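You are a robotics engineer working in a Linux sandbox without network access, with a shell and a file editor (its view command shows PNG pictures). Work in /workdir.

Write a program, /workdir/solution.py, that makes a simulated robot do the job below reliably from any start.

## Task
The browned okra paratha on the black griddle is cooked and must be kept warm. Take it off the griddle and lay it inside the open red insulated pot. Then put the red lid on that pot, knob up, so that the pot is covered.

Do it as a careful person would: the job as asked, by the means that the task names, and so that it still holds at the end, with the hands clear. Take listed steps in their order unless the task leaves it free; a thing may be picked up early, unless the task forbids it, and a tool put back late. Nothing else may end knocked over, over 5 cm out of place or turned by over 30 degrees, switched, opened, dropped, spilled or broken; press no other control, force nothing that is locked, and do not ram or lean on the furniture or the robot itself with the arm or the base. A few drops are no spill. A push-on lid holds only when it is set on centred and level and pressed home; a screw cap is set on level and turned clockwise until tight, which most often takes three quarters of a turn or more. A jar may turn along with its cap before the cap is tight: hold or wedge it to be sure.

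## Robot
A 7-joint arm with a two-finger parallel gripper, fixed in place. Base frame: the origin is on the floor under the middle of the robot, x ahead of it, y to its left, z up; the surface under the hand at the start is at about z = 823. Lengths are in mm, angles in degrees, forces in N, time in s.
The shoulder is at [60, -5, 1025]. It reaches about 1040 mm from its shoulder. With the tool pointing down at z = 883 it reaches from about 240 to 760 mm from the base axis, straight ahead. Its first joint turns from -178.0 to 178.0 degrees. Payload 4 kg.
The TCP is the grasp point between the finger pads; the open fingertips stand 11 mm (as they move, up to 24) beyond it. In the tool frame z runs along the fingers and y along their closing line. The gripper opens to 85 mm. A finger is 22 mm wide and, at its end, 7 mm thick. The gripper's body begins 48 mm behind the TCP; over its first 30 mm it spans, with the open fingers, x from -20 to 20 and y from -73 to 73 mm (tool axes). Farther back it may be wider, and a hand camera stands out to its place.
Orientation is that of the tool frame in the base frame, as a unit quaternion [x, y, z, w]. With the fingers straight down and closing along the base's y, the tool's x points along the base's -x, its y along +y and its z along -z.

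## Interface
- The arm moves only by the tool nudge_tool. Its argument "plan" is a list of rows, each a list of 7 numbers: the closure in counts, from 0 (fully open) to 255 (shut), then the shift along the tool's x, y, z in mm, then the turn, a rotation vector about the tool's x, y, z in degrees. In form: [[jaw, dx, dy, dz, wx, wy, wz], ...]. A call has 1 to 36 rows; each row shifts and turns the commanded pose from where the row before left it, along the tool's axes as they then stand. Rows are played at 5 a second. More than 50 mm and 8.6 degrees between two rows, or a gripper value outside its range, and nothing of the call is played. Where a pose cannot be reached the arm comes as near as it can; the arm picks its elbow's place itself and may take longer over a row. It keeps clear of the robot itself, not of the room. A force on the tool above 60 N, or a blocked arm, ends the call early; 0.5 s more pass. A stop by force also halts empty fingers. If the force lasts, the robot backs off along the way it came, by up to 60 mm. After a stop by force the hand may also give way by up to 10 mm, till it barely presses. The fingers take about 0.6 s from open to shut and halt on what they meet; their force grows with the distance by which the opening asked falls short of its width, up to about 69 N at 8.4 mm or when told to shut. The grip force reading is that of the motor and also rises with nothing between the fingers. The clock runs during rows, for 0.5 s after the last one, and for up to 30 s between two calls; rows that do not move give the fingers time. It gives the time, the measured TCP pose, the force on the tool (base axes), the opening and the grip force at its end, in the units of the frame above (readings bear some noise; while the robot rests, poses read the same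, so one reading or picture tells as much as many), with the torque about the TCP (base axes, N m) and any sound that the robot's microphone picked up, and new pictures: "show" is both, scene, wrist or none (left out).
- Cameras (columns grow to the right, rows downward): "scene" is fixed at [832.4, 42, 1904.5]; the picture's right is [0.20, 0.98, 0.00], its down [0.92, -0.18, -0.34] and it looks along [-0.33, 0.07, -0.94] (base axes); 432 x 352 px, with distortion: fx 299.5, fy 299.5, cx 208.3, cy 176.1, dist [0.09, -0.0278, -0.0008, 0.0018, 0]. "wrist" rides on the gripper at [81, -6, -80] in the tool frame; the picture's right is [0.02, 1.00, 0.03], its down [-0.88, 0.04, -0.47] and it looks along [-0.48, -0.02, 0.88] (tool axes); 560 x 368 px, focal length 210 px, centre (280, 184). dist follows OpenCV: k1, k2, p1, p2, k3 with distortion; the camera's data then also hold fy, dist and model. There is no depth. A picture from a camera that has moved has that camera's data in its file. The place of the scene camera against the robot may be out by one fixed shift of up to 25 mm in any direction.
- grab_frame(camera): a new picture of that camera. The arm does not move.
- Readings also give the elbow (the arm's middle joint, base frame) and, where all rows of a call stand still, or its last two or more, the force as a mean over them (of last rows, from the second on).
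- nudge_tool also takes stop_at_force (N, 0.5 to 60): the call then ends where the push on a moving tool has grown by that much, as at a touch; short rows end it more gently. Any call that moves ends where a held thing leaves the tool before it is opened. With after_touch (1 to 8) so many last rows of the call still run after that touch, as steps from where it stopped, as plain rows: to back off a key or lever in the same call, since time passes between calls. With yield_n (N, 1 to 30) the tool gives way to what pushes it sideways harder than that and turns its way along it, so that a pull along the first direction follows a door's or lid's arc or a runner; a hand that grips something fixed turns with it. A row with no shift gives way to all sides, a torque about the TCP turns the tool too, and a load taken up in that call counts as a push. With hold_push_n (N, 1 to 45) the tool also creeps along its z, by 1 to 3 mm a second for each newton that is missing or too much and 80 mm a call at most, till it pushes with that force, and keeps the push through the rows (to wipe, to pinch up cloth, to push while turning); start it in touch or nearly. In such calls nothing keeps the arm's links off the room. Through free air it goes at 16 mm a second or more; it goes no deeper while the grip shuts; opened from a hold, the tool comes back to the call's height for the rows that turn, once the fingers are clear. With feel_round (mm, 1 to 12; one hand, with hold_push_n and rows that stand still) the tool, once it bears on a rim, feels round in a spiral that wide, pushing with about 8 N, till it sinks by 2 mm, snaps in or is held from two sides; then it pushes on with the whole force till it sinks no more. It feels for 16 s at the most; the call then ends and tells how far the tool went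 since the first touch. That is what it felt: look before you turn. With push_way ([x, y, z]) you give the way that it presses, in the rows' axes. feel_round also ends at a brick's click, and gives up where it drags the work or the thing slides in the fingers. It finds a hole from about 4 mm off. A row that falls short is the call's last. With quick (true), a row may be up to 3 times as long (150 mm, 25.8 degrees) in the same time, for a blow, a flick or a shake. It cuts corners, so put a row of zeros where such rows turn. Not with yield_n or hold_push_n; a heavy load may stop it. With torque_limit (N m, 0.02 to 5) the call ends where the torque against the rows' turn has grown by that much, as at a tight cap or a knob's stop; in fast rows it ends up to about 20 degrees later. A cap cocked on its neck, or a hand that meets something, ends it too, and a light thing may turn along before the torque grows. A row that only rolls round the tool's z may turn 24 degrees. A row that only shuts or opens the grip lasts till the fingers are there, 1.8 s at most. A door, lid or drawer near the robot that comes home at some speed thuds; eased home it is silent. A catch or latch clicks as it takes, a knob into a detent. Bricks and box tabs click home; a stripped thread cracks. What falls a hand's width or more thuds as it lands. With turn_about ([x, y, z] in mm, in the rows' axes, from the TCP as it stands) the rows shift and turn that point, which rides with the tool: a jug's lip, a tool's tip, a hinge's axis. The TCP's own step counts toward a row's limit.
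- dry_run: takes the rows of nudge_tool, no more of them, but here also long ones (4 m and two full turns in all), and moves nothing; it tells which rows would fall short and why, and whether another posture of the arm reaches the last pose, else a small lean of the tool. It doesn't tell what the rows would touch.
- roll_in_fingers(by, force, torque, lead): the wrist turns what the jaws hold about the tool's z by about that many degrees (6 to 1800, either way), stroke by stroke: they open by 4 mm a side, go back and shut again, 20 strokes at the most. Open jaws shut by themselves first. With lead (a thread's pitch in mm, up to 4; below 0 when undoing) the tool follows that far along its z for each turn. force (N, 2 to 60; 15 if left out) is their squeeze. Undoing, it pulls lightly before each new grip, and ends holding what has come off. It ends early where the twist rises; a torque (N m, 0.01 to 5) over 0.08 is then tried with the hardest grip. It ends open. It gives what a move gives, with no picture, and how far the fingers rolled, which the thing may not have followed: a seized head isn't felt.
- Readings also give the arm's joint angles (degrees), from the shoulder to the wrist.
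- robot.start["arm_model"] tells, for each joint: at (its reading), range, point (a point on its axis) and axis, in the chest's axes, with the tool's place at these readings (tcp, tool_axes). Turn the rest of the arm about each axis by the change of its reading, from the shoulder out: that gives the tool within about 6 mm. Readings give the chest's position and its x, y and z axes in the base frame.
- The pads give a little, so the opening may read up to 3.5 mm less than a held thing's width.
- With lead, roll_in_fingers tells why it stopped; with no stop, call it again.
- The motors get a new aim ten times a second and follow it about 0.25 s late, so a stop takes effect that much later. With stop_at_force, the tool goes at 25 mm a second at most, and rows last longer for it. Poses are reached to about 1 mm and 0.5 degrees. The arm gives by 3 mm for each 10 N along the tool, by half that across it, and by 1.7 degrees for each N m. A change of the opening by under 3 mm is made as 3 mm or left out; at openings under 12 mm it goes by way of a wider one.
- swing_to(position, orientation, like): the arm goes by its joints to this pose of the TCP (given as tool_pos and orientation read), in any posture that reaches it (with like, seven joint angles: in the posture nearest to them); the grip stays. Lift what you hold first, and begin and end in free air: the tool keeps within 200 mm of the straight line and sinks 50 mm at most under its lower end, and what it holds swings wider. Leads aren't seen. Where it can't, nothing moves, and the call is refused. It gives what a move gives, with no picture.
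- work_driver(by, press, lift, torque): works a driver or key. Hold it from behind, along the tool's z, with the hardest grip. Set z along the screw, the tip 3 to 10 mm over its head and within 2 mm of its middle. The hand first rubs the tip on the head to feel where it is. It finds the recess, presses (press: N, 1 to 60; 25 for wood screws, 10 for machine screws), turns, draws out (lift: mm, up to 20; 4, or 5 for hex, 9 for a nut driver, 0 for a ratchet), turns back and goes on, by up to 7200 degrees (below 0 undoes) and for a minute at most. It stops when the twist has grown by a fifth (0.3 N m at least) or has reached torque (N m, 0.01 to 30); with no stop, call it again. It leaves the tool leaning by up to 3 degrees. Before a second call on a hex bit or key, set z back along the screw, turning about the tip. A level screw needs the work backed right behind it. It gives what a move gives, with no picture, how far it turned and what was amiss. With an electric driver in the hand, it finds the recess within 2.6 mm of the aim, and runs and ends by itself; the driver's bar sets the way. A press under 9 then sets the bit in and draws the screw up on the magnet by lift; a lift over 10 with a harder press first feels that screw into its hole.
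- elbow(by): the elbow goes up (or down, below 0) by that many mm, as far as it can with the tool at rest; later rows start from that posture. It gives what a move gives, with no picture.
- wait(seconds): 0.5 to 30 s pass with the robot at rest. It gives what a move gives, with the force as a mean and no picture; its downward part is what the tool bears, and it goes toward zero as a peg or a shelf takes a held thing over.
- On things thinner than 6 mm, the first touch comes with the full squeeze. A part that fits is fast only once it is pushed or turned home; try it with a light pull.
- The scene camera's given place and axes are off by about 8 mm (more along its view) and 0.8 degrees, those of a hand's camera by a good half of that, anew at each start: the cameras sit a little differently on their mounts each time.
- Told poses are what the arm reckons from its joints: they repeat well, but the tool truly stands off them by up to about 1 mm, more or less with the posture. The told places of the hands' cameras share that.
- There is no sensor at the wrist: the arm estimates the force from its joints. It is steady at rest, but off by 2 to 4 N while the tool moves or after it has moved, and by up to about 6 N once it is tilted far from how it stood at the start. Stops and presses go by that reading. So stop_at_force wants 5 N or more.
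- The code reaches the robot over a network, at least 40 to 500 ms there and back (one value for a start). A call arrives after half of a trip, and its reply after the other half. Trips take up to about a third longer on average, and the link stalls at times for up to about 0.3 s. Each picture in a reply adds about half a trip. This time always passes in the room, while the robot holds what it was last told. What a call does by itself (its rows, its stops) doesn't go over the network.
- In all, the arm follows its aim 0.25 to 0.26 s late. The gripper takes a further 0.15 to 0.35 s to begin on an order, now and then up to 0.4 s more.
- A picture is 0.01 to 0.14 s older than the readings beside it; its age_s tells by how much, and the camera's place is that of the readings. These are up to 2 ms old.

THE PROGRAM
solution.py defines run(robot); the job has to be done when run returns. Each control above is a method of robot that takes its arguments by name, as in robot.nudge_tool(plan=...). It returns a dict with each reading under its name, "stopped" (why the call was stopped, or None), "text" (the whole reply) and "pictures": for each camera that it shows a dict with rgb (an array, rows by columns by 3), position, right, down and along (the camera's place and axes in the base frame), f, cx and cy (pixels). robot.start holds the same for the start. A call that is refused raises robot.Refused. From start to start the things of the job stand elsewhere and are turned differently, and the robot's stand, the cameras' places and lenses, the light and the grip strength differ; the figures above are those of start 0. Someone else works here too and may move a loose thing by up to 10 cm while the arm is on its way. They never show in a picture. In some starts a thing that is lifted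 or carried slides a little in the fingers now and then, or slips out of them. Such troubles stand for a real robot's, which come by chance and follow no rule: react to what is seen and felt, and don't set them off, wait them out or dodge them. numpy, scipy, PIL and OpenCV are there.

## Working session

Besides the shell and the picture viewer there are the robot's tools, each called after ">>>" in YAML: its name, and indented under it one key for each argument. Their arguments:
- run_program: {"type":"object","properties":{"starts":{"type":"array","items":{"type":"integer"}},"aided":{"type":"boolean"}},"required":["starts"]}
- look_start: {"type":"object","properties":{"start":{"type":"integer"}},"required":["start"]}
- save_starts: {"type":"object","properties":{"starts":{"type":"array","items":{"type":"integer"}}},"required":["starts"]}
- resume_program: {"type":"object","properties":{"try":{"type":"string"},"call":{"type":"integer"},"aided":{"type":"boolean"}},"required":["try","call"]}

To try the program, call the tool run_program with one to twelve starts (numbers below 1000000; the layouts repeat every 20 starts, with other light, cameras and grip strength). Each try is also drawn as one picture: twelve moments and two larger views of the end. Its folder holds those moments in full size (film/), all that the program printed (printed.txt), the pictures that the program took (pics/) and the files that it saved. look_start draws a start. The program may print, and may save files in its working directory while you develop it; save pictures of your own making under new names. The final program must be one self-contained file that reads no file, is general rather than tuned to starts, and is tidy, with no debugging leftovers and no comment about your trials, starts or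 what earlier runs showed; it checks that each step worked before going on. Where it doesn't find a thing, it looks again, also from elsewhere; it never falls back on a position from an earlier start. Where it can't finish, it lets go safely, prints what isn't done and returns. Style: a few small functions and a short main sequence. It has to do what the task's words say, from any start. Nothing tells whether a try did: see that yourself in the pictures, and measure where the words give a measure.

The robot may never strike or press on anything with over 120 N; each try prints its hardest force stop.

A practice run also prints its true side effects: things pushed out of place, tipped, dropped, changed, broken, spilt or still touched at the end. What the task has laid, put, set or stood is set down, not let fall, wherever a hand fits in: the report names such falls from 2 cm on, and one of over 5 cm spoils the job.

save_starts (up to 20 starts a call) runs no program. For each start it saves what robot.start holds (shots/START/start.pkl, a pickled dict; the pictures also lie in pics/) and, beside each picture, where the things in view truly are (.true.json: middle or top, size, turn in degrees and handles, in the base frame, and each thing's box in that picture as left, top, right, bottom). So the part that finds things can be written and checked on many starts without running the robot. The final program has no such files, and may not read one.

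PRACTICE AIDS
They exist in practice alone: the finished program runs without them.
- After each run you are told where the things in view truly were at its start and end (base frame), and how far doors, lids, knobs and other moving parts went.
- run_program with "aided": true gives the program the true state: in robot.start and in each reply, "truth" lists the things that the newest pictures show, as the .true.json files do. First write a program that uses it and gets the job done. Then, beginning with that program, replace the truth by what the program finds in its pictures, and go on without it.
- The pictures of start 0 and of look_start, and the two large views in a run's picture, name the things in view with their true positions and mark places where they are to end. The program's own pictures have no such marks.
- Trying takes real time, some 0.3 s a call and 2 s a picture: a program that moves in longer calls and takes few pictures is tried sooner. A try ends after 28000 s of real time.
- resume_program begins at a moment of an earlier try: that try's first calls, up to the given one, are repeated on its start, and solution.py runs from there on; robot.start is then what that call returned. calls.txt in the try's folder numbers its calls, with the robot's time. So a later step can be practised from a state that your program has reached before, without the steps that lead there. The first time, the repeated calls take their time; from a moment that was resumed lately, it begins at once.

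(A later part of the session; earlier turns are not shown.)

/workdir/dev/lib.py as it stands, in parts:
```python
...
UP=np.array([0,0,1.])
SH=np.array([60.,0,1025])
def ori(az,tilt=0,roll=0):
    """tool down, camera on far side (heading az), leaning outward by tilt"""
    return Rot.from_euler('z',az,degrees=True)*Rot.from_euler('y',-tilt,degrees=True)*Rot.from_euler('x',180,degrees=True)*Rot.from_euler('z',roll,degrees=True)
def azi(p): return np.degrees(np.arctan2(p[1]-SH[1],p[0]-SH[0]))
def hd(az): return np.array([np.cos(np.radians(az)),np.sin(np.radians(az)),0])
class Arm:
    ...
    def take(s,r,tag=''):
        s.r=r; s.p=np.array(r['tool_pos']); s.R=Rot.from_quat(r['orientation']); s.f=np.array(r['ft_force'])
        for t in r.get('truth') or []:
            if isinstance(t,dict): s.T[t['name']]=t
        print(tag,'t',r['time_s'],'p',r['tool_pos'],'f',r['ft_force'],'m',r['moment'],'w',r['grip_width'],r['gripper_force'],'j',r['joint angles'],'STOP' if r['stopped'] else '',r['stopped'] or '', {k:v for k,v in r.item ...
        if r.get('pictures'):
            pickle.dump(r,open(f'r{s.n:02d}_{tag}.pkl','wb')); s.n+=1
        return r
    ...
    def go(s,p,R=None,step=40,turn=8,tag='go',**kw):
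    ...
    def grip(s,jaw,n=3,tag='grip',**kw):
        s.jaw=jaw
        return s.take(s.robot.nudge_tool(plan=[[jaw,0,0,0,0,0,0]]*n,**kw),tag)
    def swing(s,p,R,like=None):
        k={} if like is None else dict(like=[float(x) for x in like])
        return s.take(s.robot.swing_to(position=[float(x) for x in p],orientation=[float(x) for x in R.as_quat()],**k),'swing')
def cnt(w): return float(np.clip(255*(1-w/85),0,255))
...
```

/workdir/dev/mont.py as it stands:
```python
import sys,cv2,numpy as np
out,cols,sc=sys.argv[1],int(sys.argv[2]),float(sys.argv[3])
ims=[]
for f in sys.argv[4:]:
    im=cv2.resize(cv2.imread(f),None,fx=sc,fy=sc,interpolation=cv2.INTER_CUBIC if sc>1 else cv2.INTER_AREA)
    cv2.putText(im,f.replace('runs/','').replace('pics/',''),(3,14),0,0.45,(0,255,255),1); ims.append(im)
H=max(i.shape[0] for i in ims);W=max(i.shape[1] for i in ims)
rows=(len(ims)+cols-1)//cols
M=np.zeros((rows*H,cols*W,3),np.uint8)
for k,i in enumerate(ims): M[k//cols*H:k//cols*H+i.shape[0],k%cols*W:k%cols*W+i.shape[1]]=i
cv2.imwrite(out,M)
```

```bash
cd /workdir; for d in $(ls -d runs/* | tail -4); do grep -v -e err -e '^go' -e ^s $d/printed.txt | sed 's/ m \[[^]]*\]//; s/ j \[[^]]*\]//; s/{.*//; s/; the comm.*//' | tr '\n' '|' | sed 's/ *|   P/ P/g' | tr '|' '\n'; done; python dev/mont.py pics/a.png 5 0.7 $(for d in $(ls -d runs/* | tail -4); do ls $d/pics/*wrist.png | tail -n 5; done)
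```

```text
variant (55, 5.5, 1, 0, 55)
above t 11.5 p [851.9, 137.4, 983.3] f [-0.4, 1.2, -1.2] w 55.2 0.1   
touch t 14.2 p [851.9, 137.1, 971.8] f [0.2, -0.1, 3.2] w 55.2 0.1 STOP stopped in row 11: the force on the tool changed by as much as was asked
close t 17.0 p [852.3, 136.7, 975.3] f [0.2, 0.7, 3.5] w 4.3 2.3 P [916.0, 148.0, 951.0] 961.0
lift t 18.6 p [866.4, 140.3, 1028.3] f [0.1, 1.1, -1.3] w 4.0 2.1 P [919.0, 149.0, 964.0] 1014.0
lift t 20.7 p [851.4, 136.8, 1186.0] f [0.5, 0.9, -1.0] w 4.0 1.7 P [870.0, 143.0, 1074.0] 1173.0
jerk t 21.8 p [753.3, 119.6, 1186.1] f [0.4, 1.1, -2.0] w 4.0 1.7 P [771.0, 125.0, 1068.0] 1173.0
jerk t 23.1 p [881.5, 142.9, 1187.6] f [0.0, 0.4, -1.0] w 4.0 1.8 P [883.0, 148.0, 1075.0] 1176.0
down t 24.4 p [921.0, 148.6, 1121.7] f [0.1, 1.6, -0.7] w 4.0 1.7 P [943.0, 154.0, 1018.0] 1110.0
down t 27.1 p [852.7, 136.7, 985.7] f [-0.3, -0.2, 0.9] w 4.0 1.0 P [913.0, 155.0, 960.0] 984.0
open t 29.3 p [852.9, 136.9, 986.4] f [0.4, 0.2, 0.0] w 40.0 0.1 P [918.0, 156.0, 959.0] 982.0
up t 30.5 p [851.6, 137.2, 1041.2] f [0.5, 0.5, -0.8] w 40.0 0.0 P [919.0, 155.0, 959.0] 982.0
variant (55, 5.5, 10, 0, 55)
above t 9.8 p [818.5, -142.5, 983.5] f [-1.4, 0.4, 0.7] w 55.1 0.0   
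touch t 12.9 p [819.9, -142.2, 972.8] f [0.2, 0.0, 3.2] w 55.1 1.0 STOP stopped in row 12: the force on the tool changed by as much as was asked
close t 40.8 p [819.5, -142.9, 975.5] f [0.2, -0.1, 4.6] w 5.2 0.9 P [883.0, -154.0, 951.0] 964.0
lift t 42.5 p [834.5, -144.6, 1028.8] f [-0.5, 0.6, -1.2] w 5.2 1.1 P [887.0, -155.0, 964.0] 1017.0
lift t 44.6 p [819.6, -142.5, 1188.0] f [-1.3, 0.0, 0.0] w 4.9 0.0 STOP stopped in row 7: the held thing left the tool P [802.0, -136.0, 948.0] 962.0
jerk t 45.8 p [721.8, -123.9, 1187.7] f [-0.2, -0.6, 0.2] w 4.9 0.0 P [802.0, -136.0, 948.0] 962.0
jerk t 47.0 p [849.0, -147.2, 1188.1] f [-1.7, 0.3, -0.6] w 4.9 0.0 P [802.0, -136.0, 948.0] 962.0
down t 48.4 p [889.7, -155.7, 1122.8] f [-0.1, 0.3, -0.4] w 4.9 0.1 P [802.0, -136.0, 948.0] 962.0
down t 50.5 p [819.7, -141.9, 987.3] f [0.1, 0.0, -0.2] w 4.9 0.0 P [802.0, -136.0, 948.0] 962.0
open t 51.7 p [819.5, -142.1, 987.4] f [-0.3, 0.5, -0.3] w 40.0 0.0 P [802.0, -136.0, 948.0] 962.0
up t 53.0 p [819.7, -141.8, 1042.9] f [-0.7, -0.3, -0.9] w 40.0 0.0 P [802.0, -136.0, 948.0] 962.0
variant (55, 3, 10, 0, 55)
above t 11.6 p [853.4, -46.2, 992.0] f [-0.1, -0.1, 0.2] w 55.1 0.1   
touch t 15.0 p [852.7, -46.1, 978.7] f [0.1, -0.5, 2.3] w 55.1 0.2 STOP stopped in row 14: the force on the tool changed by as much as was asked
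close t 21.0 p [852.8, -46.2, 982.4] f [0.3, -0.7, 4.1] w 3.6 3.6 P [916.0, -49.0, 958.0] 968.0
lift t 22.6 p [867.1, -46.8, 1034.4] f [-1.4, 0.1, -2.2] w 4.0 4.5 P [920.0, -49.0, 971.0] 1021.0
lift t 24.6 p [852.2, -46.4, 1193.0] f [-0.5, 0.0, -2.4] w 3.6 2.7 P [880.0, -48.0, 1085.0] 1182.0
jerk t 25.7 p [752.7, -40.3, 1193.6] f [-0.6, -1.0, -0.5] w 3.6 1.9 P [780.0, -45.0, 1081.0] 1181.0
jerk t 27.1 p [883.1, -47.9, 1192.4] f [-1.8, 1.1, -0.5] w 3.6 2.9 P [900.0, -53.0, 1082.0] 1182.0
down t 28.3 p [922.7, -50.6, 1132.1] f [-1.4, 0.4, -0.4] w 3.6 2.2 P [951.0, -52.0, 1032.0] 1122.0
down t 30.2 p [852.3, -45.6, 991.2] f [-0.3, 0.0, -0.3] w 3.3 2.4 P [917.0, -41.0, 962.0] 977.0
open t 31.6 p [852.1, -45.3, 991.1] f [-0.4, -1.0, -0.1] w 40.3 0.0 P [916.0, -40.0, 961.0] 976.0
up t 32.8 p [852.6, -46.0, 1049.1] f [-0.7, -0.4, -1.2] w 40.3 0.0 P [916.0, -40.0, 961.0] 975.0
variant (70, 6, 12, 1.0, 45)
above t 12.8 p [836.2, -137.1, 982.9] f [-0.2, -2.3, 0.2] w 70.0 0.1   
touch t 15.9 p [835.6, -138.1, 974.8] f [0.1, -0.8, 1.2] w 70.4 0.7 STOP stopped in row 13: the force on the tool changed by as much as was asked
close t 22.0 p [833.4, -139.6, 981.5] f [-0.5, -2.0, 6.0] w 5.3 1.3 P [887.0, -148.0, 958.0] 974.0
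lift t 23.7 p [850.5, -139.0, 1030.3] f [-1.1, -0.6, -0.6] w 5.3 0.7 P [893.0, -147.0, 971.0] 1020.0
lift t 25.8 p [835.2, -137.6, 1188.6] f [0.2, -1.2, -0.6] w 5.3 0.1 STOP stopped in row 7: the held thing left the tool P [818.0, -120.0, 966.0] 994.0
jerk t 26.8 p [736.2, -121.7, 1190.3] f [-1.4, -2.6, -0.3] w 5.3 0.1 P [819.0, -120.0, 965.0] 991.0
jerk t 28.1 p [866.6, -142.0, 1189.2] f [-1.3, -1.8, -2.1] w 5.3 0.1 P [819.0, -119.0, 964.0] 989.0
down t 29.3 p [903.5, -151.2, 1126.8] f [-2.1, -2.3, -2.1] w 5.3 0.1 P [819.0, -119.0, 964.0] 989.0
down t 31.4 p [835.3, -138.3, 988.0] f [-0.3, -1.6, -1.0] w 5.3 0.1 P [813.0, -120.0, 962.0] 982.0
open t 32.6 p [835.4, -138.0, 987.9] f [-1.3, -2.3, -1.3] w 40.0 0.1 P [810.0, -110.0, 961.0] 982.0
up t 33.9 p [835.1, -138.1, 1044.4] f [-1.3, -2.1, -2.5] w 40.0 0.0 P [810.0, -111.0, 961.0] 983.0
```

View /workdir/pics/a.png

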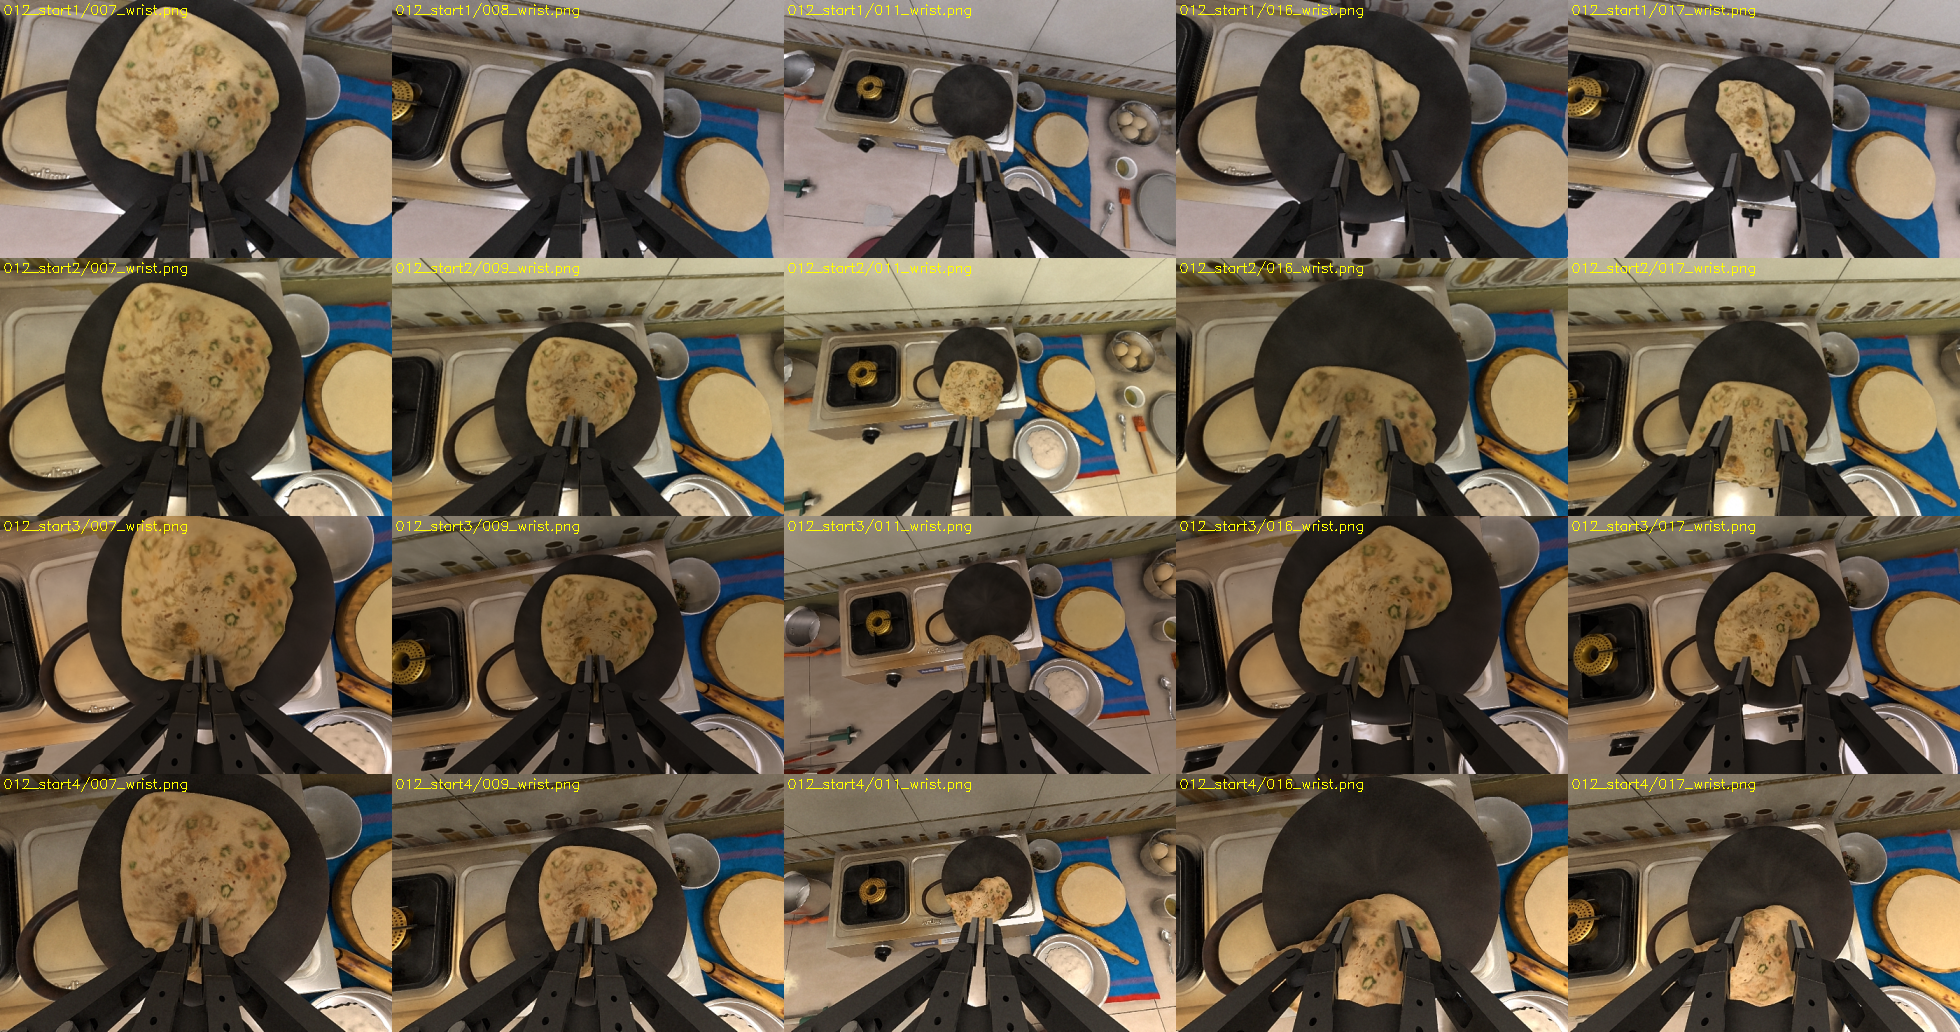

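```bash
cd /workdir; cat >> dev/lib.py <<'EOF'
import builtins
def print(*a):
    with open('log.txt','a') as f: builtins.print(*a,file=f)
def lean(tipp,want):
    ts=np.arange(-40,70); r=np.hypot(*(tipp-SH)[:2])
    d=np.hypot(r-334*np.sin(np.radians(ts)),tipp[2]-SH[2]+334*np.cos(np.radians(ts)))
    ts=ts[(d>275)&(d<700)]
    return float(ts[np.argmin(abs(ts-want))])
EOF
cat > dev/e10.py <<'EOF'
def run(robot):
    a=Arm(robot)
    P=np.array(a.T['okra paratha']['centre']); pot=np.array(a.T['insulated bread casserole']['centre']); pot[2]-=27
    V={-822:(55,[0]),-194:(55,[30,12,0]),-124:(55,[30,12,1.5]),-147:(55,[30,12,2.5]),-98:(55,[30,12,3.3]),-126:(55,[3.3]),-269:(70,[50,30,12,3]),-643:(45,[12,3])}[int(P[1])]
    w0,ws=V; print('variant',V)
    def st(): t=a.T['okra paratha']; print('   P',np.array(t['centre'])-pot,t['top_z']-pot[2])
    az=azi(P); u=hd(az)
    def to(p,t,**k):
        R=ori(azi(p),lean(p,t)); r=a.go(p-R.apply([0,0,24]),R,**k)
        if 'show' in k: st()
        return r['stopped']
    a.swing(SH+u*400+UP*150,ori(az,20),like=[az,10,0,80,0,70,0])
    G=P-u*55
    a.jaw=cnt(w0)
    to(G+UP*70,28); to(G+UP*10,28)
    a.go(a.p-UP*25,step=1.5,stop_at_force=6,tag='touch')
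    rows=[[cnt(w),0,0,-4 if w==50 else 0,0,0,0] for w in ws]
    a.jaw=cnt(ws[-1])
    a.take(robot.nudge_tool(plan=rows+[[a.jaw,0,0,0,0,0,0]],show='wrist'),'close');st()
    to(G+UP*60+u*20,30,step=12,tag='lift')
    if to(G+UP*215+u*20,35,step=20,tag='lift'): return
    u=hd(azi(pot))
    def at(s,h,t,**k): return to(pot+u*s+UP*h,t,**k)
    if at(160,300,25,step=30,tag='carry'): return
    at(150,215,25,step=25)
    at(60,185,25,step=15,show='wrist',tag='a')
    at(25,130,22,step=12,show='wrist',tag='b')
    at(-20,60,10,step=12)
    at(-52,15,0,step=10,show='wrist',tag='e')
    a.grip(cnt(40),1,tag='open')
    at(-30,150,0,step=30,show='wrist',tag='up')
EOF
cat dev/lib.py dev/e10.py > solution.py
```

```text
(no output)
```

>>> run_program:
  starts: [5,6,7,8,9,10,11,12]
  aided: true

```text
start 5: the program ran to its end; ended at 47 s after 15 calls; force stops 0; side effects: none; picture: runs/013_start5/film.png
truly, at the start (base frame, mm): okra paratha middle [443.0, -822.0, 948.0]; casserole top [77.0, -401.0, 823.0], turned -122.0 degrees; casserole lid middle [279.0, -194.0, 834.0], turned 116.0 degrees; insulated bread casserole middle [77.0, -401.0, 851.0], turned -122.0 degrees; steel turner middle [302.0, -411.0, 823.0], turned -138.0 degrees; left burner knob middle [576.0, -484.0, 890.0], turned to 0.0 degrees (shut 0.0, open 170.0)
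truly, at the end (base frame, mm): okra paratha middle [71.0, -404.0, 826.0]; casserole top [77.0, -401.0, 823.0], turned -122.0 degrees; casserole lid middle [279.0, -194.0, 834.0], turned 116.0 degrees; insulated bread casserole middle [77.0, -401.0, 851.0], turned -122.0 degrees; steel turner middle [302.0, -411.0, 823.0], turned -138.0 degrees; steel flour plate middle [88.0, -734.0, 836.0], turned -140.0 degrees; right burner knob middle [326.0, -697.0, 890.0], turned to 0.0 degrees (shut 0.0, open 170.0)
truly, parts that move: left burner knob turns from 0 (shut) to 170 (open) degrees: 0 at the start, 0 to 0 on the way, 0 at the end; right burner knob turns from 0 (shut) to 170 (open) degrees: 0 at the start, 0 to 0 on the way, 0 at the end

start 6: the program ran to its end; ended at 57 s after 15 calls; force stops 0; side effects: none; picture: runs/013_start6/film.png
truly, at the start (base frame, mm): okra paratha middle [887.0, -194.0, 954.0]; casserole top [285.0, -261.0, 829.0], turned 178.0 degrees; casserole lid middle [273.0, 88.0, 840.0], turned -90.0 degrees; insulated bread casserole middle [285.0, -261.0, 857.0], turned 178.0 degrees; steel turner middle [520.0, -49.0, 829.0], turned -138.0 degrees
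truly, at the end (base frame, mm): okra paratha middle [285.0, -268.0, 832.0]; casserole top [285.0, -261.0, 829.0], turned 178.0 degrees; casserole lid middle [273.0, 88.0, 840.0], turned -90.0 degrees; insulated bread casserole middle [285.0, -261.0, 857.0], turned 178.0 degrees; steel turner middle [520.0, -49.0, 829.0], turned -138.0 degrees; steel flour plate middle [586.0, -403.0, 842.0], turned -91.0 degrees
truly, parts that move: right burner knob turns from 0 (shut) to 170 (open) degrees: 0 at the start, 0 to 0 on the way, 0 at the end; left burner knob turns from 0 (shut) to 170 (open) degrees: 0 at the start, 0 to 0 on the way, 0 at the end

start 7: the program ran to its end; ended at 54 s after 15 calls; force stops 0; side effects: none; picture: runs/013_start7/film.png
truly, at the start (base frame, mm): okra paratha middle [891.0, -124.0, 950.0]; casserole top [289.0, -175.0, 826.0], turned 107.0 degrees; casserole lid middle [272.0, 344.0, 836.0], turned -94.0 degrees; insulated bread casserole middle [289.0, -175.0, 853.0], turned 107.0 degrees; steel turner middle [479.0, 14.0, 826.0], turned -85.0 degrees; right burner knob middle [720.0, -141.0, 893.0], turned to 0.0 degrees (shut 0.0, open 170.0); left burner knob middle [704.0, 186.0, 893.0], turned to 0.0 degrees (shut 0.0, open 170.0)
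truly, at the end (base frame, mm): okra paratha middle [289.0, -181.0, 829.0]; casserole top [289.0, -175.0, 826.0], turned 107.0 degrees; casserole lid middle [272.0, 344.0, 836.0], turned -94.0 degrees; insulated bread casserole middle [289.0, -175.0, 853.0], turned 107.0 degrees; steel turner middle [479.0, 14.0, 826.0], turned -85.0 degrees; steel flour plate middle [605.0, -353.0, 839.0], turned -87.0 degrees
truly, parts that move: right burner knob turns from 0 (shut) to 170 (open) degrees: 0 at the start, 0 to 0 on the way, 0 at the end; left burner knob turns from 0 (shut) to 170 (open) degrees: 0 at the start, 0 to 0 on the way, 0 at the end

start 8: the program ran to its end; ended at 47 s after 15 calls; force stops 0; side effects: none; picture: runs/013_start8/film.png
truly, at the start (base frame, mm): okra paratha middle [899.0, -147.0, 944.0]; casserole top [285.0, -339.0, 819.0], turned -84.0 degrees; casserole lid middle [291.0, -13.0, 829.0], turned -84.0 degrees; insulated bread casserole middle [285.0, -339.0, 847.0], turned -84.0 degrees; steel turner middle [501.0, 26.0, 819.0], turned -87.0 degrees
truly, at the end (base frame, mm): okra paratha middle [284.0, -345.0, 822.0]; casserole top [285.0, -339.0, 819.0], turned -84.0 degrees; casserole lid middle [291.0, -13.0, 829.0], turned -84.0 degrees; insulated bread casserole middle [285.0, -339.0, 847.0], turned -84.0 degrees; steel flour plate middle [603.0, -363.0, 832.0], turned -90.0 degrees; steel turner middle [501.0, 26.0, 819.0], turned -87.0 degrees
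truly, parts that move: right burner knob turns from 0 (shut) to 170 (open) degrees: 0 at the start, 0 to 0 on the way, 0 at the end; left burner knob turns from 0 (shut) to 170 (open) degrees: 0 at the start, 0 to 0 on the way, 0 at the end

start 9: the program ran to its end; ended at 41 s after 15 calls; force stops 0; side effects: none; picture: runs/013_start9/film.png
truly, at the start (base frame, mm): okra paratha middle [920.0, -98.0, 962.0]; casserole top [339.0, -253.0, 837.0], turned -2.0 degrees; casserole lid middle [295.0, 259.0, 848.0], turned -162.0 degrees; insulated bread casserole middle [339.0, -253.0, 865.0], turned -2.0 degrees
truly, at the end (base frame, mm): okra paratha middle [340.0, -258.0, 841.0]; casserole top [339.0, -253.0, 837.0], turned -2.0 degrees; casserole lid middle [295.0, 259.0, 848.0], turned -162.0 degrees; insulated bread casserole middle [339.0, -253.0, 865.0], turned -2.0 degrees; steel flour plate middle [628.0, -319.0, 850.0], turned -89.0 degrees; steel turner middle [532.0, 93.0, 837.0], turned -87.0 degrees
truly, parts that move: right burner knob turns from 0 (shut) to 170 (open) degrees: 0 at the start, 0 to 0 on the way, 0 at the end; left burner knob turns from 0 (shut) to 170 (open) degrees: 0 at the start, 0 to 0 on the way, 0 at the end

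start 10: the program ran to its end; ended at 42 s after 15 calls; force stops 0; side effects: none; picture: runs/013_start10/film.png
truly, at the start (base frame, mm): okra paratha middle [916.0, -126.0, 949.0]; casserole top [348.0, -133.0, 825.0], turned -90.0 degrees; casserole lid middle [327.0, 119.0, 835.0], turned -163.0 degrees; insulated bread casserole middle [348.0, -133.0, 852.0], turned -90.0 degrees; steel flour plate middle [628.0, -352.0, 838.0], turned -88.0 degrees; steel turner middle [513.0, 51.0, 825.0], turned -89.0 degrees; right burner knob middle [746.0, -141.0, 892.0], turned to 0.0 degrees (shut 0.0, open 170.0)
truly, at the end (base frame, mm): okra paratha middle [350.0, -139.0, 828.0]; casserole top [348.0, -133.0, 825.0], turned -90.0 degrees; casserole lid middle [327.0, 119.0, 835.0], turned -163.0 degrees; insulated bread casserole middle [348.0, -133.0, 852.0], turned -90.0 degrees; steel turner middle [513.0, 51.0, 825.0], turned -89.0 degrees; steel flour plate middle [628.0, -352.0, 838.0], turned -88.0 degrees; right burner knob middle [746.0, -141.0, 892.0], turned to 0.0 degrees (shut 0.0, open 170.0)
truly, parts that move: right burner knob turns from 0 (shut) to 170 (open) degrees: 0 at the start, 0 to 0 on the way, 0 at the end; left burner knob turns from 0 (shut) to 170 (open) degrees: 0 at the start, 0 to 0 on the way, 0 at the end

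start 11: the program ran to its end; ended at 41 s after 15 calls; force stops 0; side effects: none; picture: runs/013_start11/film.png
truly, at the start (base frame, mm): okra paratha middle [871.0, -269.0, 956.0]; casserole top [264.0, -457.0, 831.0], turned -78.0 degrees; casserole lid middle [289.0, 106.0, 842.0], turned -105.0 degrees; insulated bread casserole middle [264.0, -457.0, 859.0], turned -78.0 degrees; steel flour plate middle [553.0, -449.0, 844.0], turned -96.0 degrees; steel turner middle [488.0, -106.0, 831.0], turned -95.0 degrees; right burner knob middle [700.0, -258.0, 898.0], turned to 0.0 degrees (shut 0.0, open 170.0); wooden rolling pin middle [646.0, -545.0, 844.0], turned -133.0 degrees
truly, at the end (base frame, mm): okra paratha middle [263.0, -465.0, 835.0]; casserole top [264.0, -457.0, 831.0], turned -78.0 degrees; casserole lid middle [289.0, 106.0, 842.0], turned -105.0 degrees; insulated bread casserole middle [264.0, -457.0, 859.0], turned -78.0 degrees; steel flour plate middle [553.0, -449.0, 844.0], turned -96.0 degrees; steel turner middle [488.0, -106.0, 831.0], turned -95.0 degrees; wooden rolling pin middle [646.0, -545.0, 844.0], turned -133.0 degrees
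truly, parts that move: right burner knob turns from 0 (shut) to 170 (open) degrees: 0 at the start, 0 to 0 on the way, 0 at the end; left burner knob turns from 0 (shut) to 170 (open) degrees: 0 at the start, 0 to 0 on the way, 0 at the end

start 12: the program ran to its end; ended at 41 s after 15 calls; force stops 0; side effects: none; picture: runs/013_start12/film.png
truly, at the start (base frame, mm): okra paratha middle [659.0, -643.0, 956.0]; casserole top [103.0, -410.0, 831.0], turned -116.0 degrees; casserole lid middle [402.0, -38.0, 842.0], turned -63.0 degrees; insulated bread casserole middle [103.0, -410.0, 859.0], turned -116.0 degrees; steel turner middle [465.0, -248.0, 831.0], turned -135.0 degrees; steel flour plate middle [296.0, -594.0, 844.0], turned -133.0 degrees
truly, at the end (base frame, mm): okra paratha middle [102.0, -415.0, 835.0]; casserole top [103.0, -410.0, 831.0], turned -116.0 degrees; casserole lid middle [402.0, -38.0, 842.0], turned -63.0 degrees; insulated bread casserole middle [103.0, -410.0, 859.0], turned -116.0 degrees; steel flour plate middle [296.0, -594.0, 844.0], turned -133.0 degrees; steel turner middle [465.0, -248.0, 831.0], turned -135.0 degrees; wooden rolling pin middle [312.0, -727.0, 844.0], turned -170.0 degrees
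truly, parts that move: right burner knob turns from 0 (shut) to 170 (open) degrees: 0 at the start, 0 to 0 on the way, 0 at the end; left burner knob turns from 0 (shut) to 170 (open) degrees: 0 at the start, 0 to 0 on the way, 0 at the end
```

```bash
cd /workdir; D=$(ls -dv runs/* | tail -8); for d in $D; do echo $d; grep -v -e err -e '^go' -e ^s $d/log.txt | sed 's/ m \[[^]]*\]//; s/ j \[[^]]*\]//; s/ t .* f \[[^,]*,[^,]*,/ fz/; s/{.*//; s/; the comm.*//; s/stopped in.*the force.*//' | tr '\n' '|' | tr -s ' '; echo; done; python dev/mont.py pics/a.png 5 0.6 $(for d in $D; do (ls $d/pics/*wrist.png | tail -n +2; for i in 1 2 3 4 5; do ls $d/film/* | tail -1; done) | head -5; done)
```

```text
runs/013_start5
variant (55, [0])|touch fz 1.4] w 55.2 0.0 STOP |close fz 2.4] w 0.0 68.8 | P [ 366. -420. 124.] 136.0|lift fz -2.3] w 0.0 69.0 |lift fz -1.7] w 0.0 68.8 |carry fz -1.5] w 0.0 69.0 |a fz -0.1] w 0.0 68.8 | P [ -1. -83. 102.] 198.0|b fz 0.4] w 0.0 68.7 | P [ -2. -71. 75.] 143.0|e fz -0.8] w 0.0 68.5 | P [-5. -3. 4.] 37.0|open fz -1.3] w 40.0 0.1 |up fz 0.0] w 40.0 0.2 | P [-6. -3. 2.] 12.0|
runs/013_start6
variant (55, [30, 12, 0])|touch fz 1.0] w 55.1 0.4 STOP |close fz 3.7] w 1.5 18.4 | P [602. 67. 124.] 138.0|lift fz -2.2] w 1.5 18.0 |lift fz -2.9] w 1.5 17.3 |carry fz -2.1] w 1.5 17.5 |a fz -1.9] w 1.5 17.6 | P [ 53. -64. 103.] 198.0|b fz -0.7] w 1.5 17.8 | P [ 46. -55. 75.] 145.0|e fz -0.8] w 1.5 18.2 | P [ 1. -6. 5.] 38.0|open fz -0.7] w 40.3 0.3 |up fz -1.7] w 40.3 0.1 | P [ 0. -7. 2.] 15.0|
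runs/013_start7
variant (55, [30, 12, 1.5])|touch fz 2.5] w 55.1 0.4 STOP |close fz 1.4] w 2.0 9.5 | P [601. 50. 125.] 137.0|lift fz -3.2] w 0.0 94.5 |lift fz -2.8] w 0.0 94.7 |carry fz -3.0] w 0.0 94.9 |a fz 0.0] w 0.0 94.1 | P [ 65. -52. 103.] 196.0|b fz -0.8] w 0.0 95.0 | P [ 56. -45. 75.] 142.0|e fz 0.3] w 0.0 94.7 | P [ 0. -5. 5.] 36.0|open fz -0.2] w 39.9 0.1 |up fz -1.4] w 39.9 0.1 | P [ 0. -6. 3.] 11.0|
runs/013_start8
variant (55, [30, 12, 2.5])|touch fz 2.9] w 55.2 0.7 STOP |close fz 5.2] w 2.4 5.6 | P [613. 193. 124.] 133.0|lift fz -0.9] w 2.4 4.9 |lift fz 2.3] w 2.4 5.4 |carry fz 0.0] w 2.4 5.2 |a fz 1.5] w 2.4 4.9 | P [ 45. -70. 98.] 192.0|b fz 1.7] w 2.4 4.5 | P [ 38. -62. 73.] 139.0|e fz 1.4] w 2.4 5.3 | P [ 0. -5. 4.] 34.0|open fz 1.4] w 40.4 0.2 |up fz 2.0] w 40.4 0.1 | P [-1. -6. 2.] 15.0|
runs/013_start9
variant (55, [30, 12, 3.3])|touch fz 2.5] w 55.2 0.7 STOP |close fz 4.6] w 2.3 6.1 | P [581. 156. 124.] 137.0|lift fz -0.4] w 2.3 6.2 |lift fz -1.5] w 2.3 5.5 |carry fz -0.7] w 2.3 5.7 |a fz -0.7] w 2.3 5.9 | P [ 61. -58. 99.] 196.0|b fz -0.2] w 2.3 6.3 | P [ 53. -50. 73.] 142.0|e fz -0.7] w 2.3 5.2 | P [ 2. -4. 5.] 38.0|open fz -0.4] w 40.4 0.1 |up fz -1.0] w 40.4 0.0 | P [ 1. -5. 3.] 17.0|
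runs/013_start10
variant (55, [3.3])|touch fz 1.3] w 55.2 0.0 STOP |close fz 3.0] w 3.1 2.2 | P [567. 8. 125.] 137.0|lift fz -2.8] w 3.1 2.6 |lift fz -3.1] w 3.1 2.3 |carry fz -0.3] w 3.1 2.4 |a fz -1.2] w 3.1 2.3 | P [ 75. -36. 101.] 197.0|b fz 0.1] w 3.1 2.4 | P [ 65. -32. 74.] 142.0|e fz -0.6] w 3.1 2.3 | P [ 2. -4. 5.] 35.0|open fz -0.5] w 40.3 0.0 |up fz -0.9] w 40.3 0.1 | P [ 2. -6. 3.] 14.0|
runs/013_start11
variant (70, [50, 30, 12, 3])|touch fz 0.7] w 70.4 1.0 STOP |close fz 3.5] w 2.8 6.1 | P [607. 190. 125.] 144.0|lift fz 0.2] w 2.8 5.6 |lift fz -1.9] w 2.8 5.4 |carry fz -0.2] w 2.8 5.3 |a fz -1.3] w 2.8 5.1 | P [ 33. -77. 104.] 204.0|b fz 1.0] w 2.4 5.5 | P [ 28. -68. 76.] 148.0|e fz -0.6] w 2.4 4.9 | P [ 1. -7. 5.] 38.0|open fz -0.5] w 40.4 0.0 |up fz -0.7] w 40.4 0.1 | P [-1. -8. 3.] 15.0|
runs/013_start12
variant (45, [12, 3])|touch fz 1.0] w 45.2 0.5 STOP |close fz 3.1] w 2.7 3.6 | P [ 555. -233. 124.] 131.0|lift fz -2.5] w 2.7 3.6 |lift fz -1.9] w 2.7 3.7 |carry fz -3.4] w 2.7 3.4 |a fz -0.2] w 2.7 3.4 | P [ 7. -84. 94.] 192.0|b fz -2.0] w 2.7 3.5 | P [ 5. -74. 71.] 137.0|e fz -1.8] w 2.7 3.3 | P [-1. -5. 5.] 32.0|open fz -1.3] w 39.8 0.2 |up fz -2.4] w 39.8 0.1 | P [-1. -5. 3.] 21.0|
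```

View /workdir/pics/a.png

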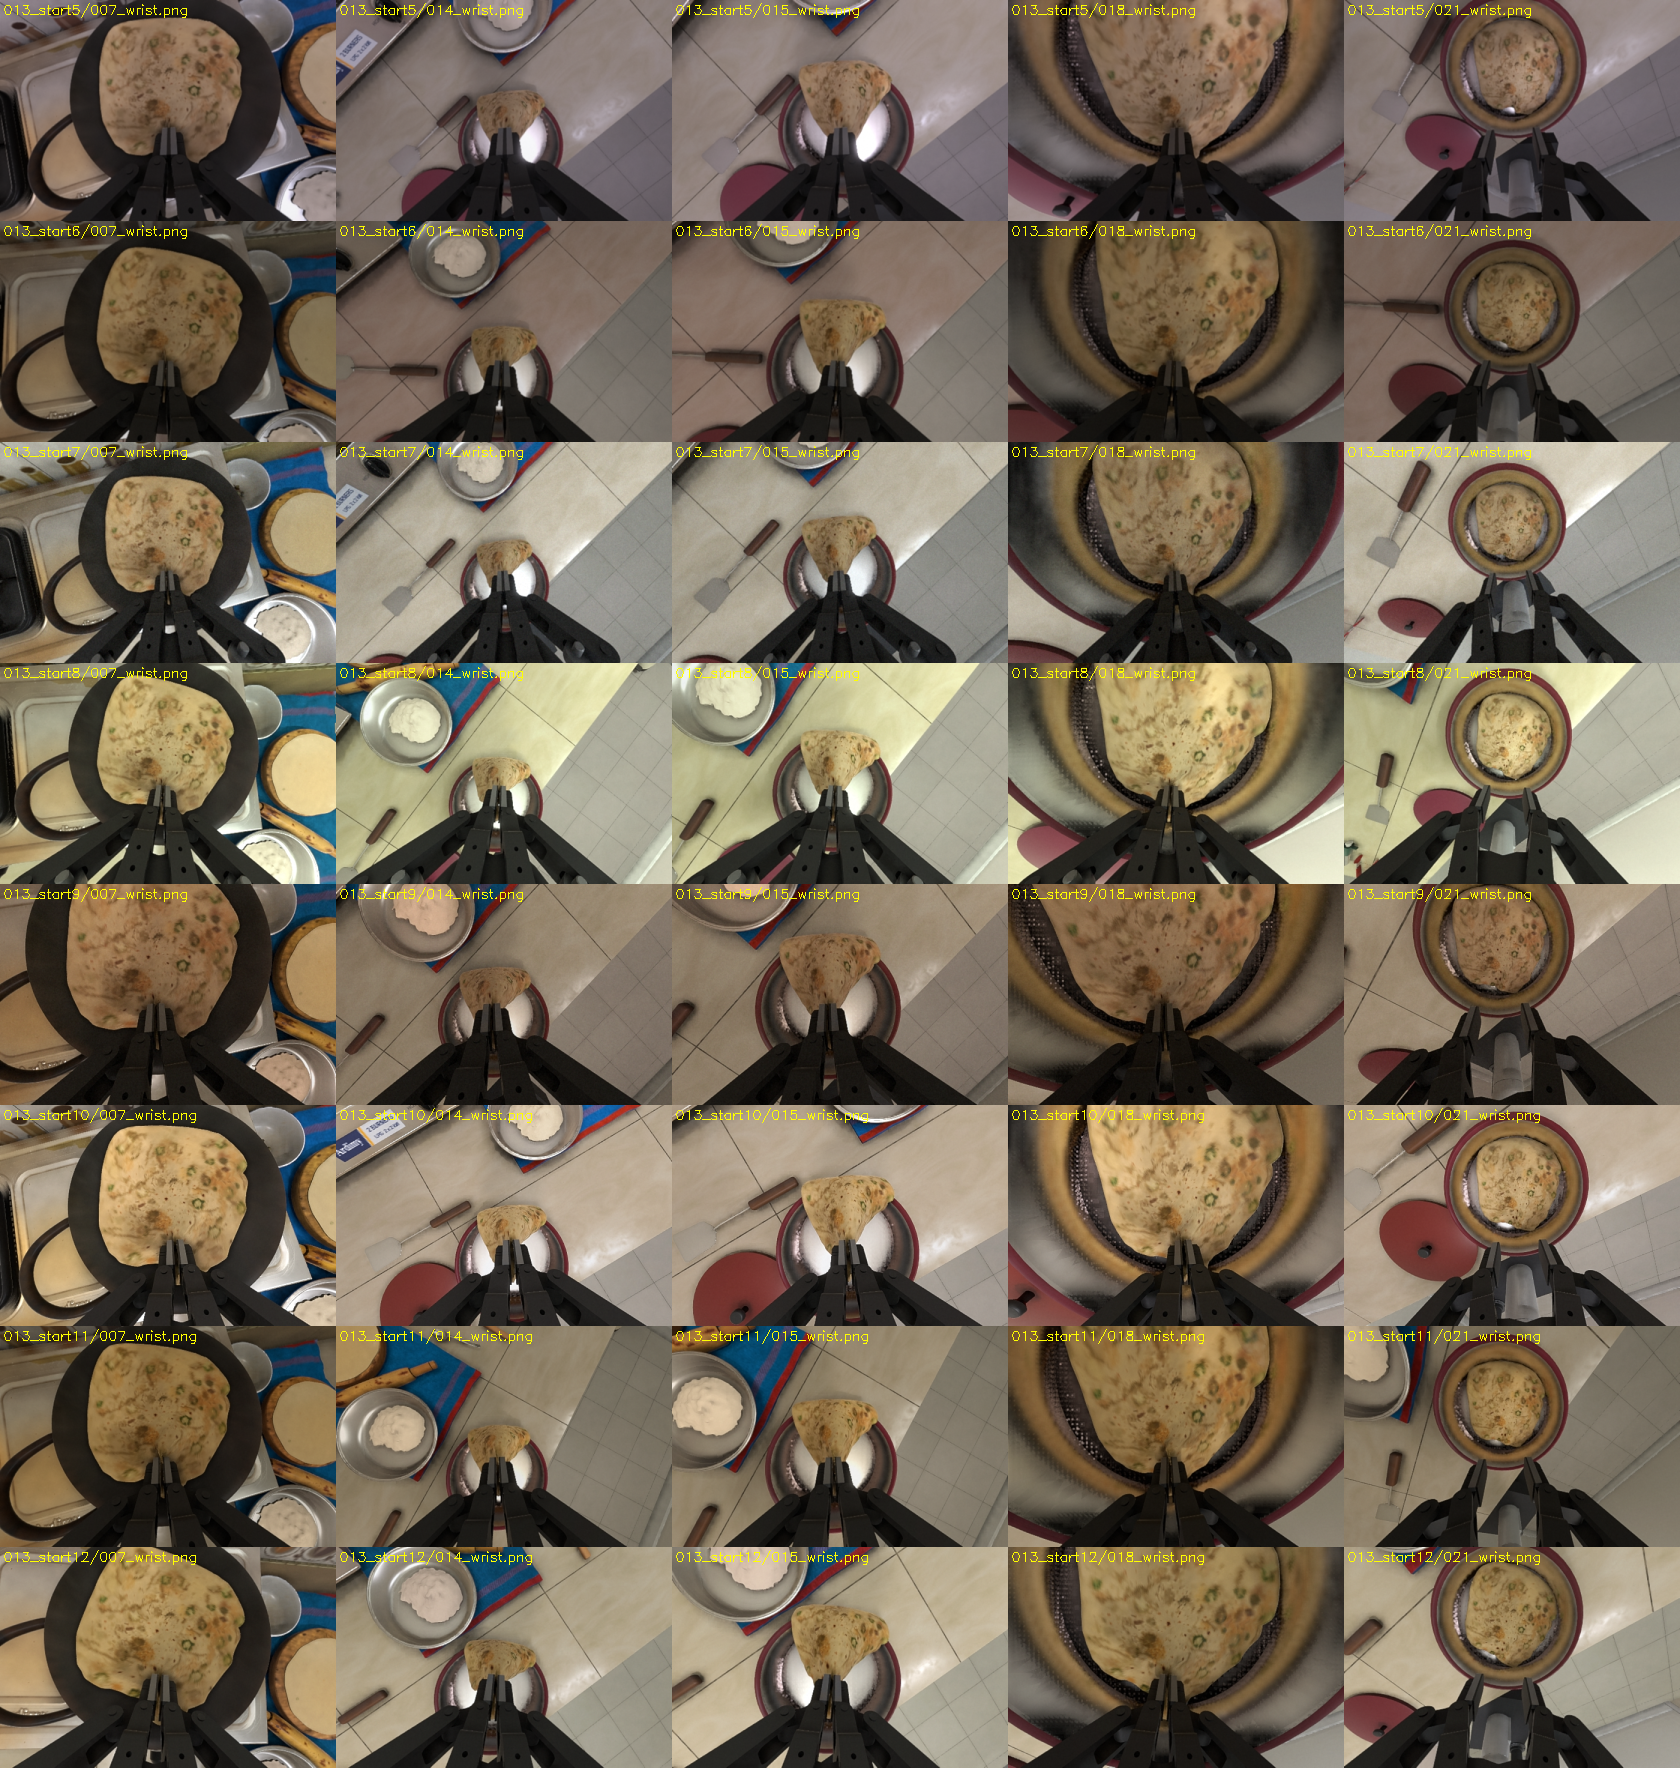

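```bash
cd /workdir; cat > dev/e11.py <<'EOF'
def run(robot):
    a=Arm(robot)
    P=np.array(a.T['okra paratha']['centre']); pot=np.array(a.T['insulated bread casserole']['centre']); lid=np.array(a.T['casserole lid']['centre'])
    pot[2]=lid[2]=a.T['casserole lid']['foot_top_z'][0]
    az=azi(P); u=hd(az)
    a.swing(SH+u*400+UP*150,ori(az,20),like=[az,0,0,90,0,70,0])
    for d in (0,-40):
        a.go(SH+hd(az+d)*380+UP*190,ori(az+d,5),show='wrist',tag='survey',step=48)
    b=azi(pot)
    a.go(pot+UP*250+hd(b)*30,ori(b,20),show='wrist',tag='pot')
    for h,r in ((270,80),(175,80),(175,-80),(270,-80),(230,0)):
        a.go(pot+UP*h,ori(b+r,0),show='wrist',tag='pot')
    a.go(SH+u*500+UP*120,ori(az,25))
    v=hd(az+90)
    a.go(P-u*70+UP*150+v*35,ori(az,35),show='wrist',tag='par')
    a.go(P-u*70+UP*150-v*35,ori(az,35),show='wrist',tag='par')
    a.go(SH+u*450+UP*120,ori(az,15))
    b=azi(lid)
    a.go(lid+UP*220,ori(b,0),show='wrist',tag='lid')
    a.go(lid+UP*110,ori(b,0),show='wrist',tag='lid')
    a.jaw=cnt(50)
    a.go(lid+UP*45);a.go(lid+UP*37,ori(b,0))
    a.grip(cnt(20),1,show='wrist',tag='held')
    a.go(lid+UP*130,step=15,show='wrist',tag='held')
    m=(azi(pot)+b)/2
    a.go(SH+hd(m)*330+UP*(lid[2]+130-SH[2]),ori(m,0),step=20,turn=4)
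    a.go(pot+UP*122,ori(azi(pot),0),step=20,turn=4,show='both',tag='held')
    a.go(pot+UP*90,step=1.5,stop_at_force=6,show='wrist',tag='held')
    for d in (1,1,-1,-1,-1,-1):
        if a.p[2]<pot[2]+102: break
        a.take(robot.nudge_tool(plan=[[a.jaw,0,0,0,0,0,d]]*8,hold_push_n=5,show='wrist'),'held')
        print(a.T['casserole lid'],a.T['insulated bread casserole'])
    a.grip(0,1)
    a.go(pot+UP*200,ori(azi(pot),0),show='wrist',tag='done')
    print(a.T['casserole lid'],a.T['insulated bread casserole'])
EOF
cat dev/lib.py dev/e11.py > solution.py
```

```text
(no output)
```

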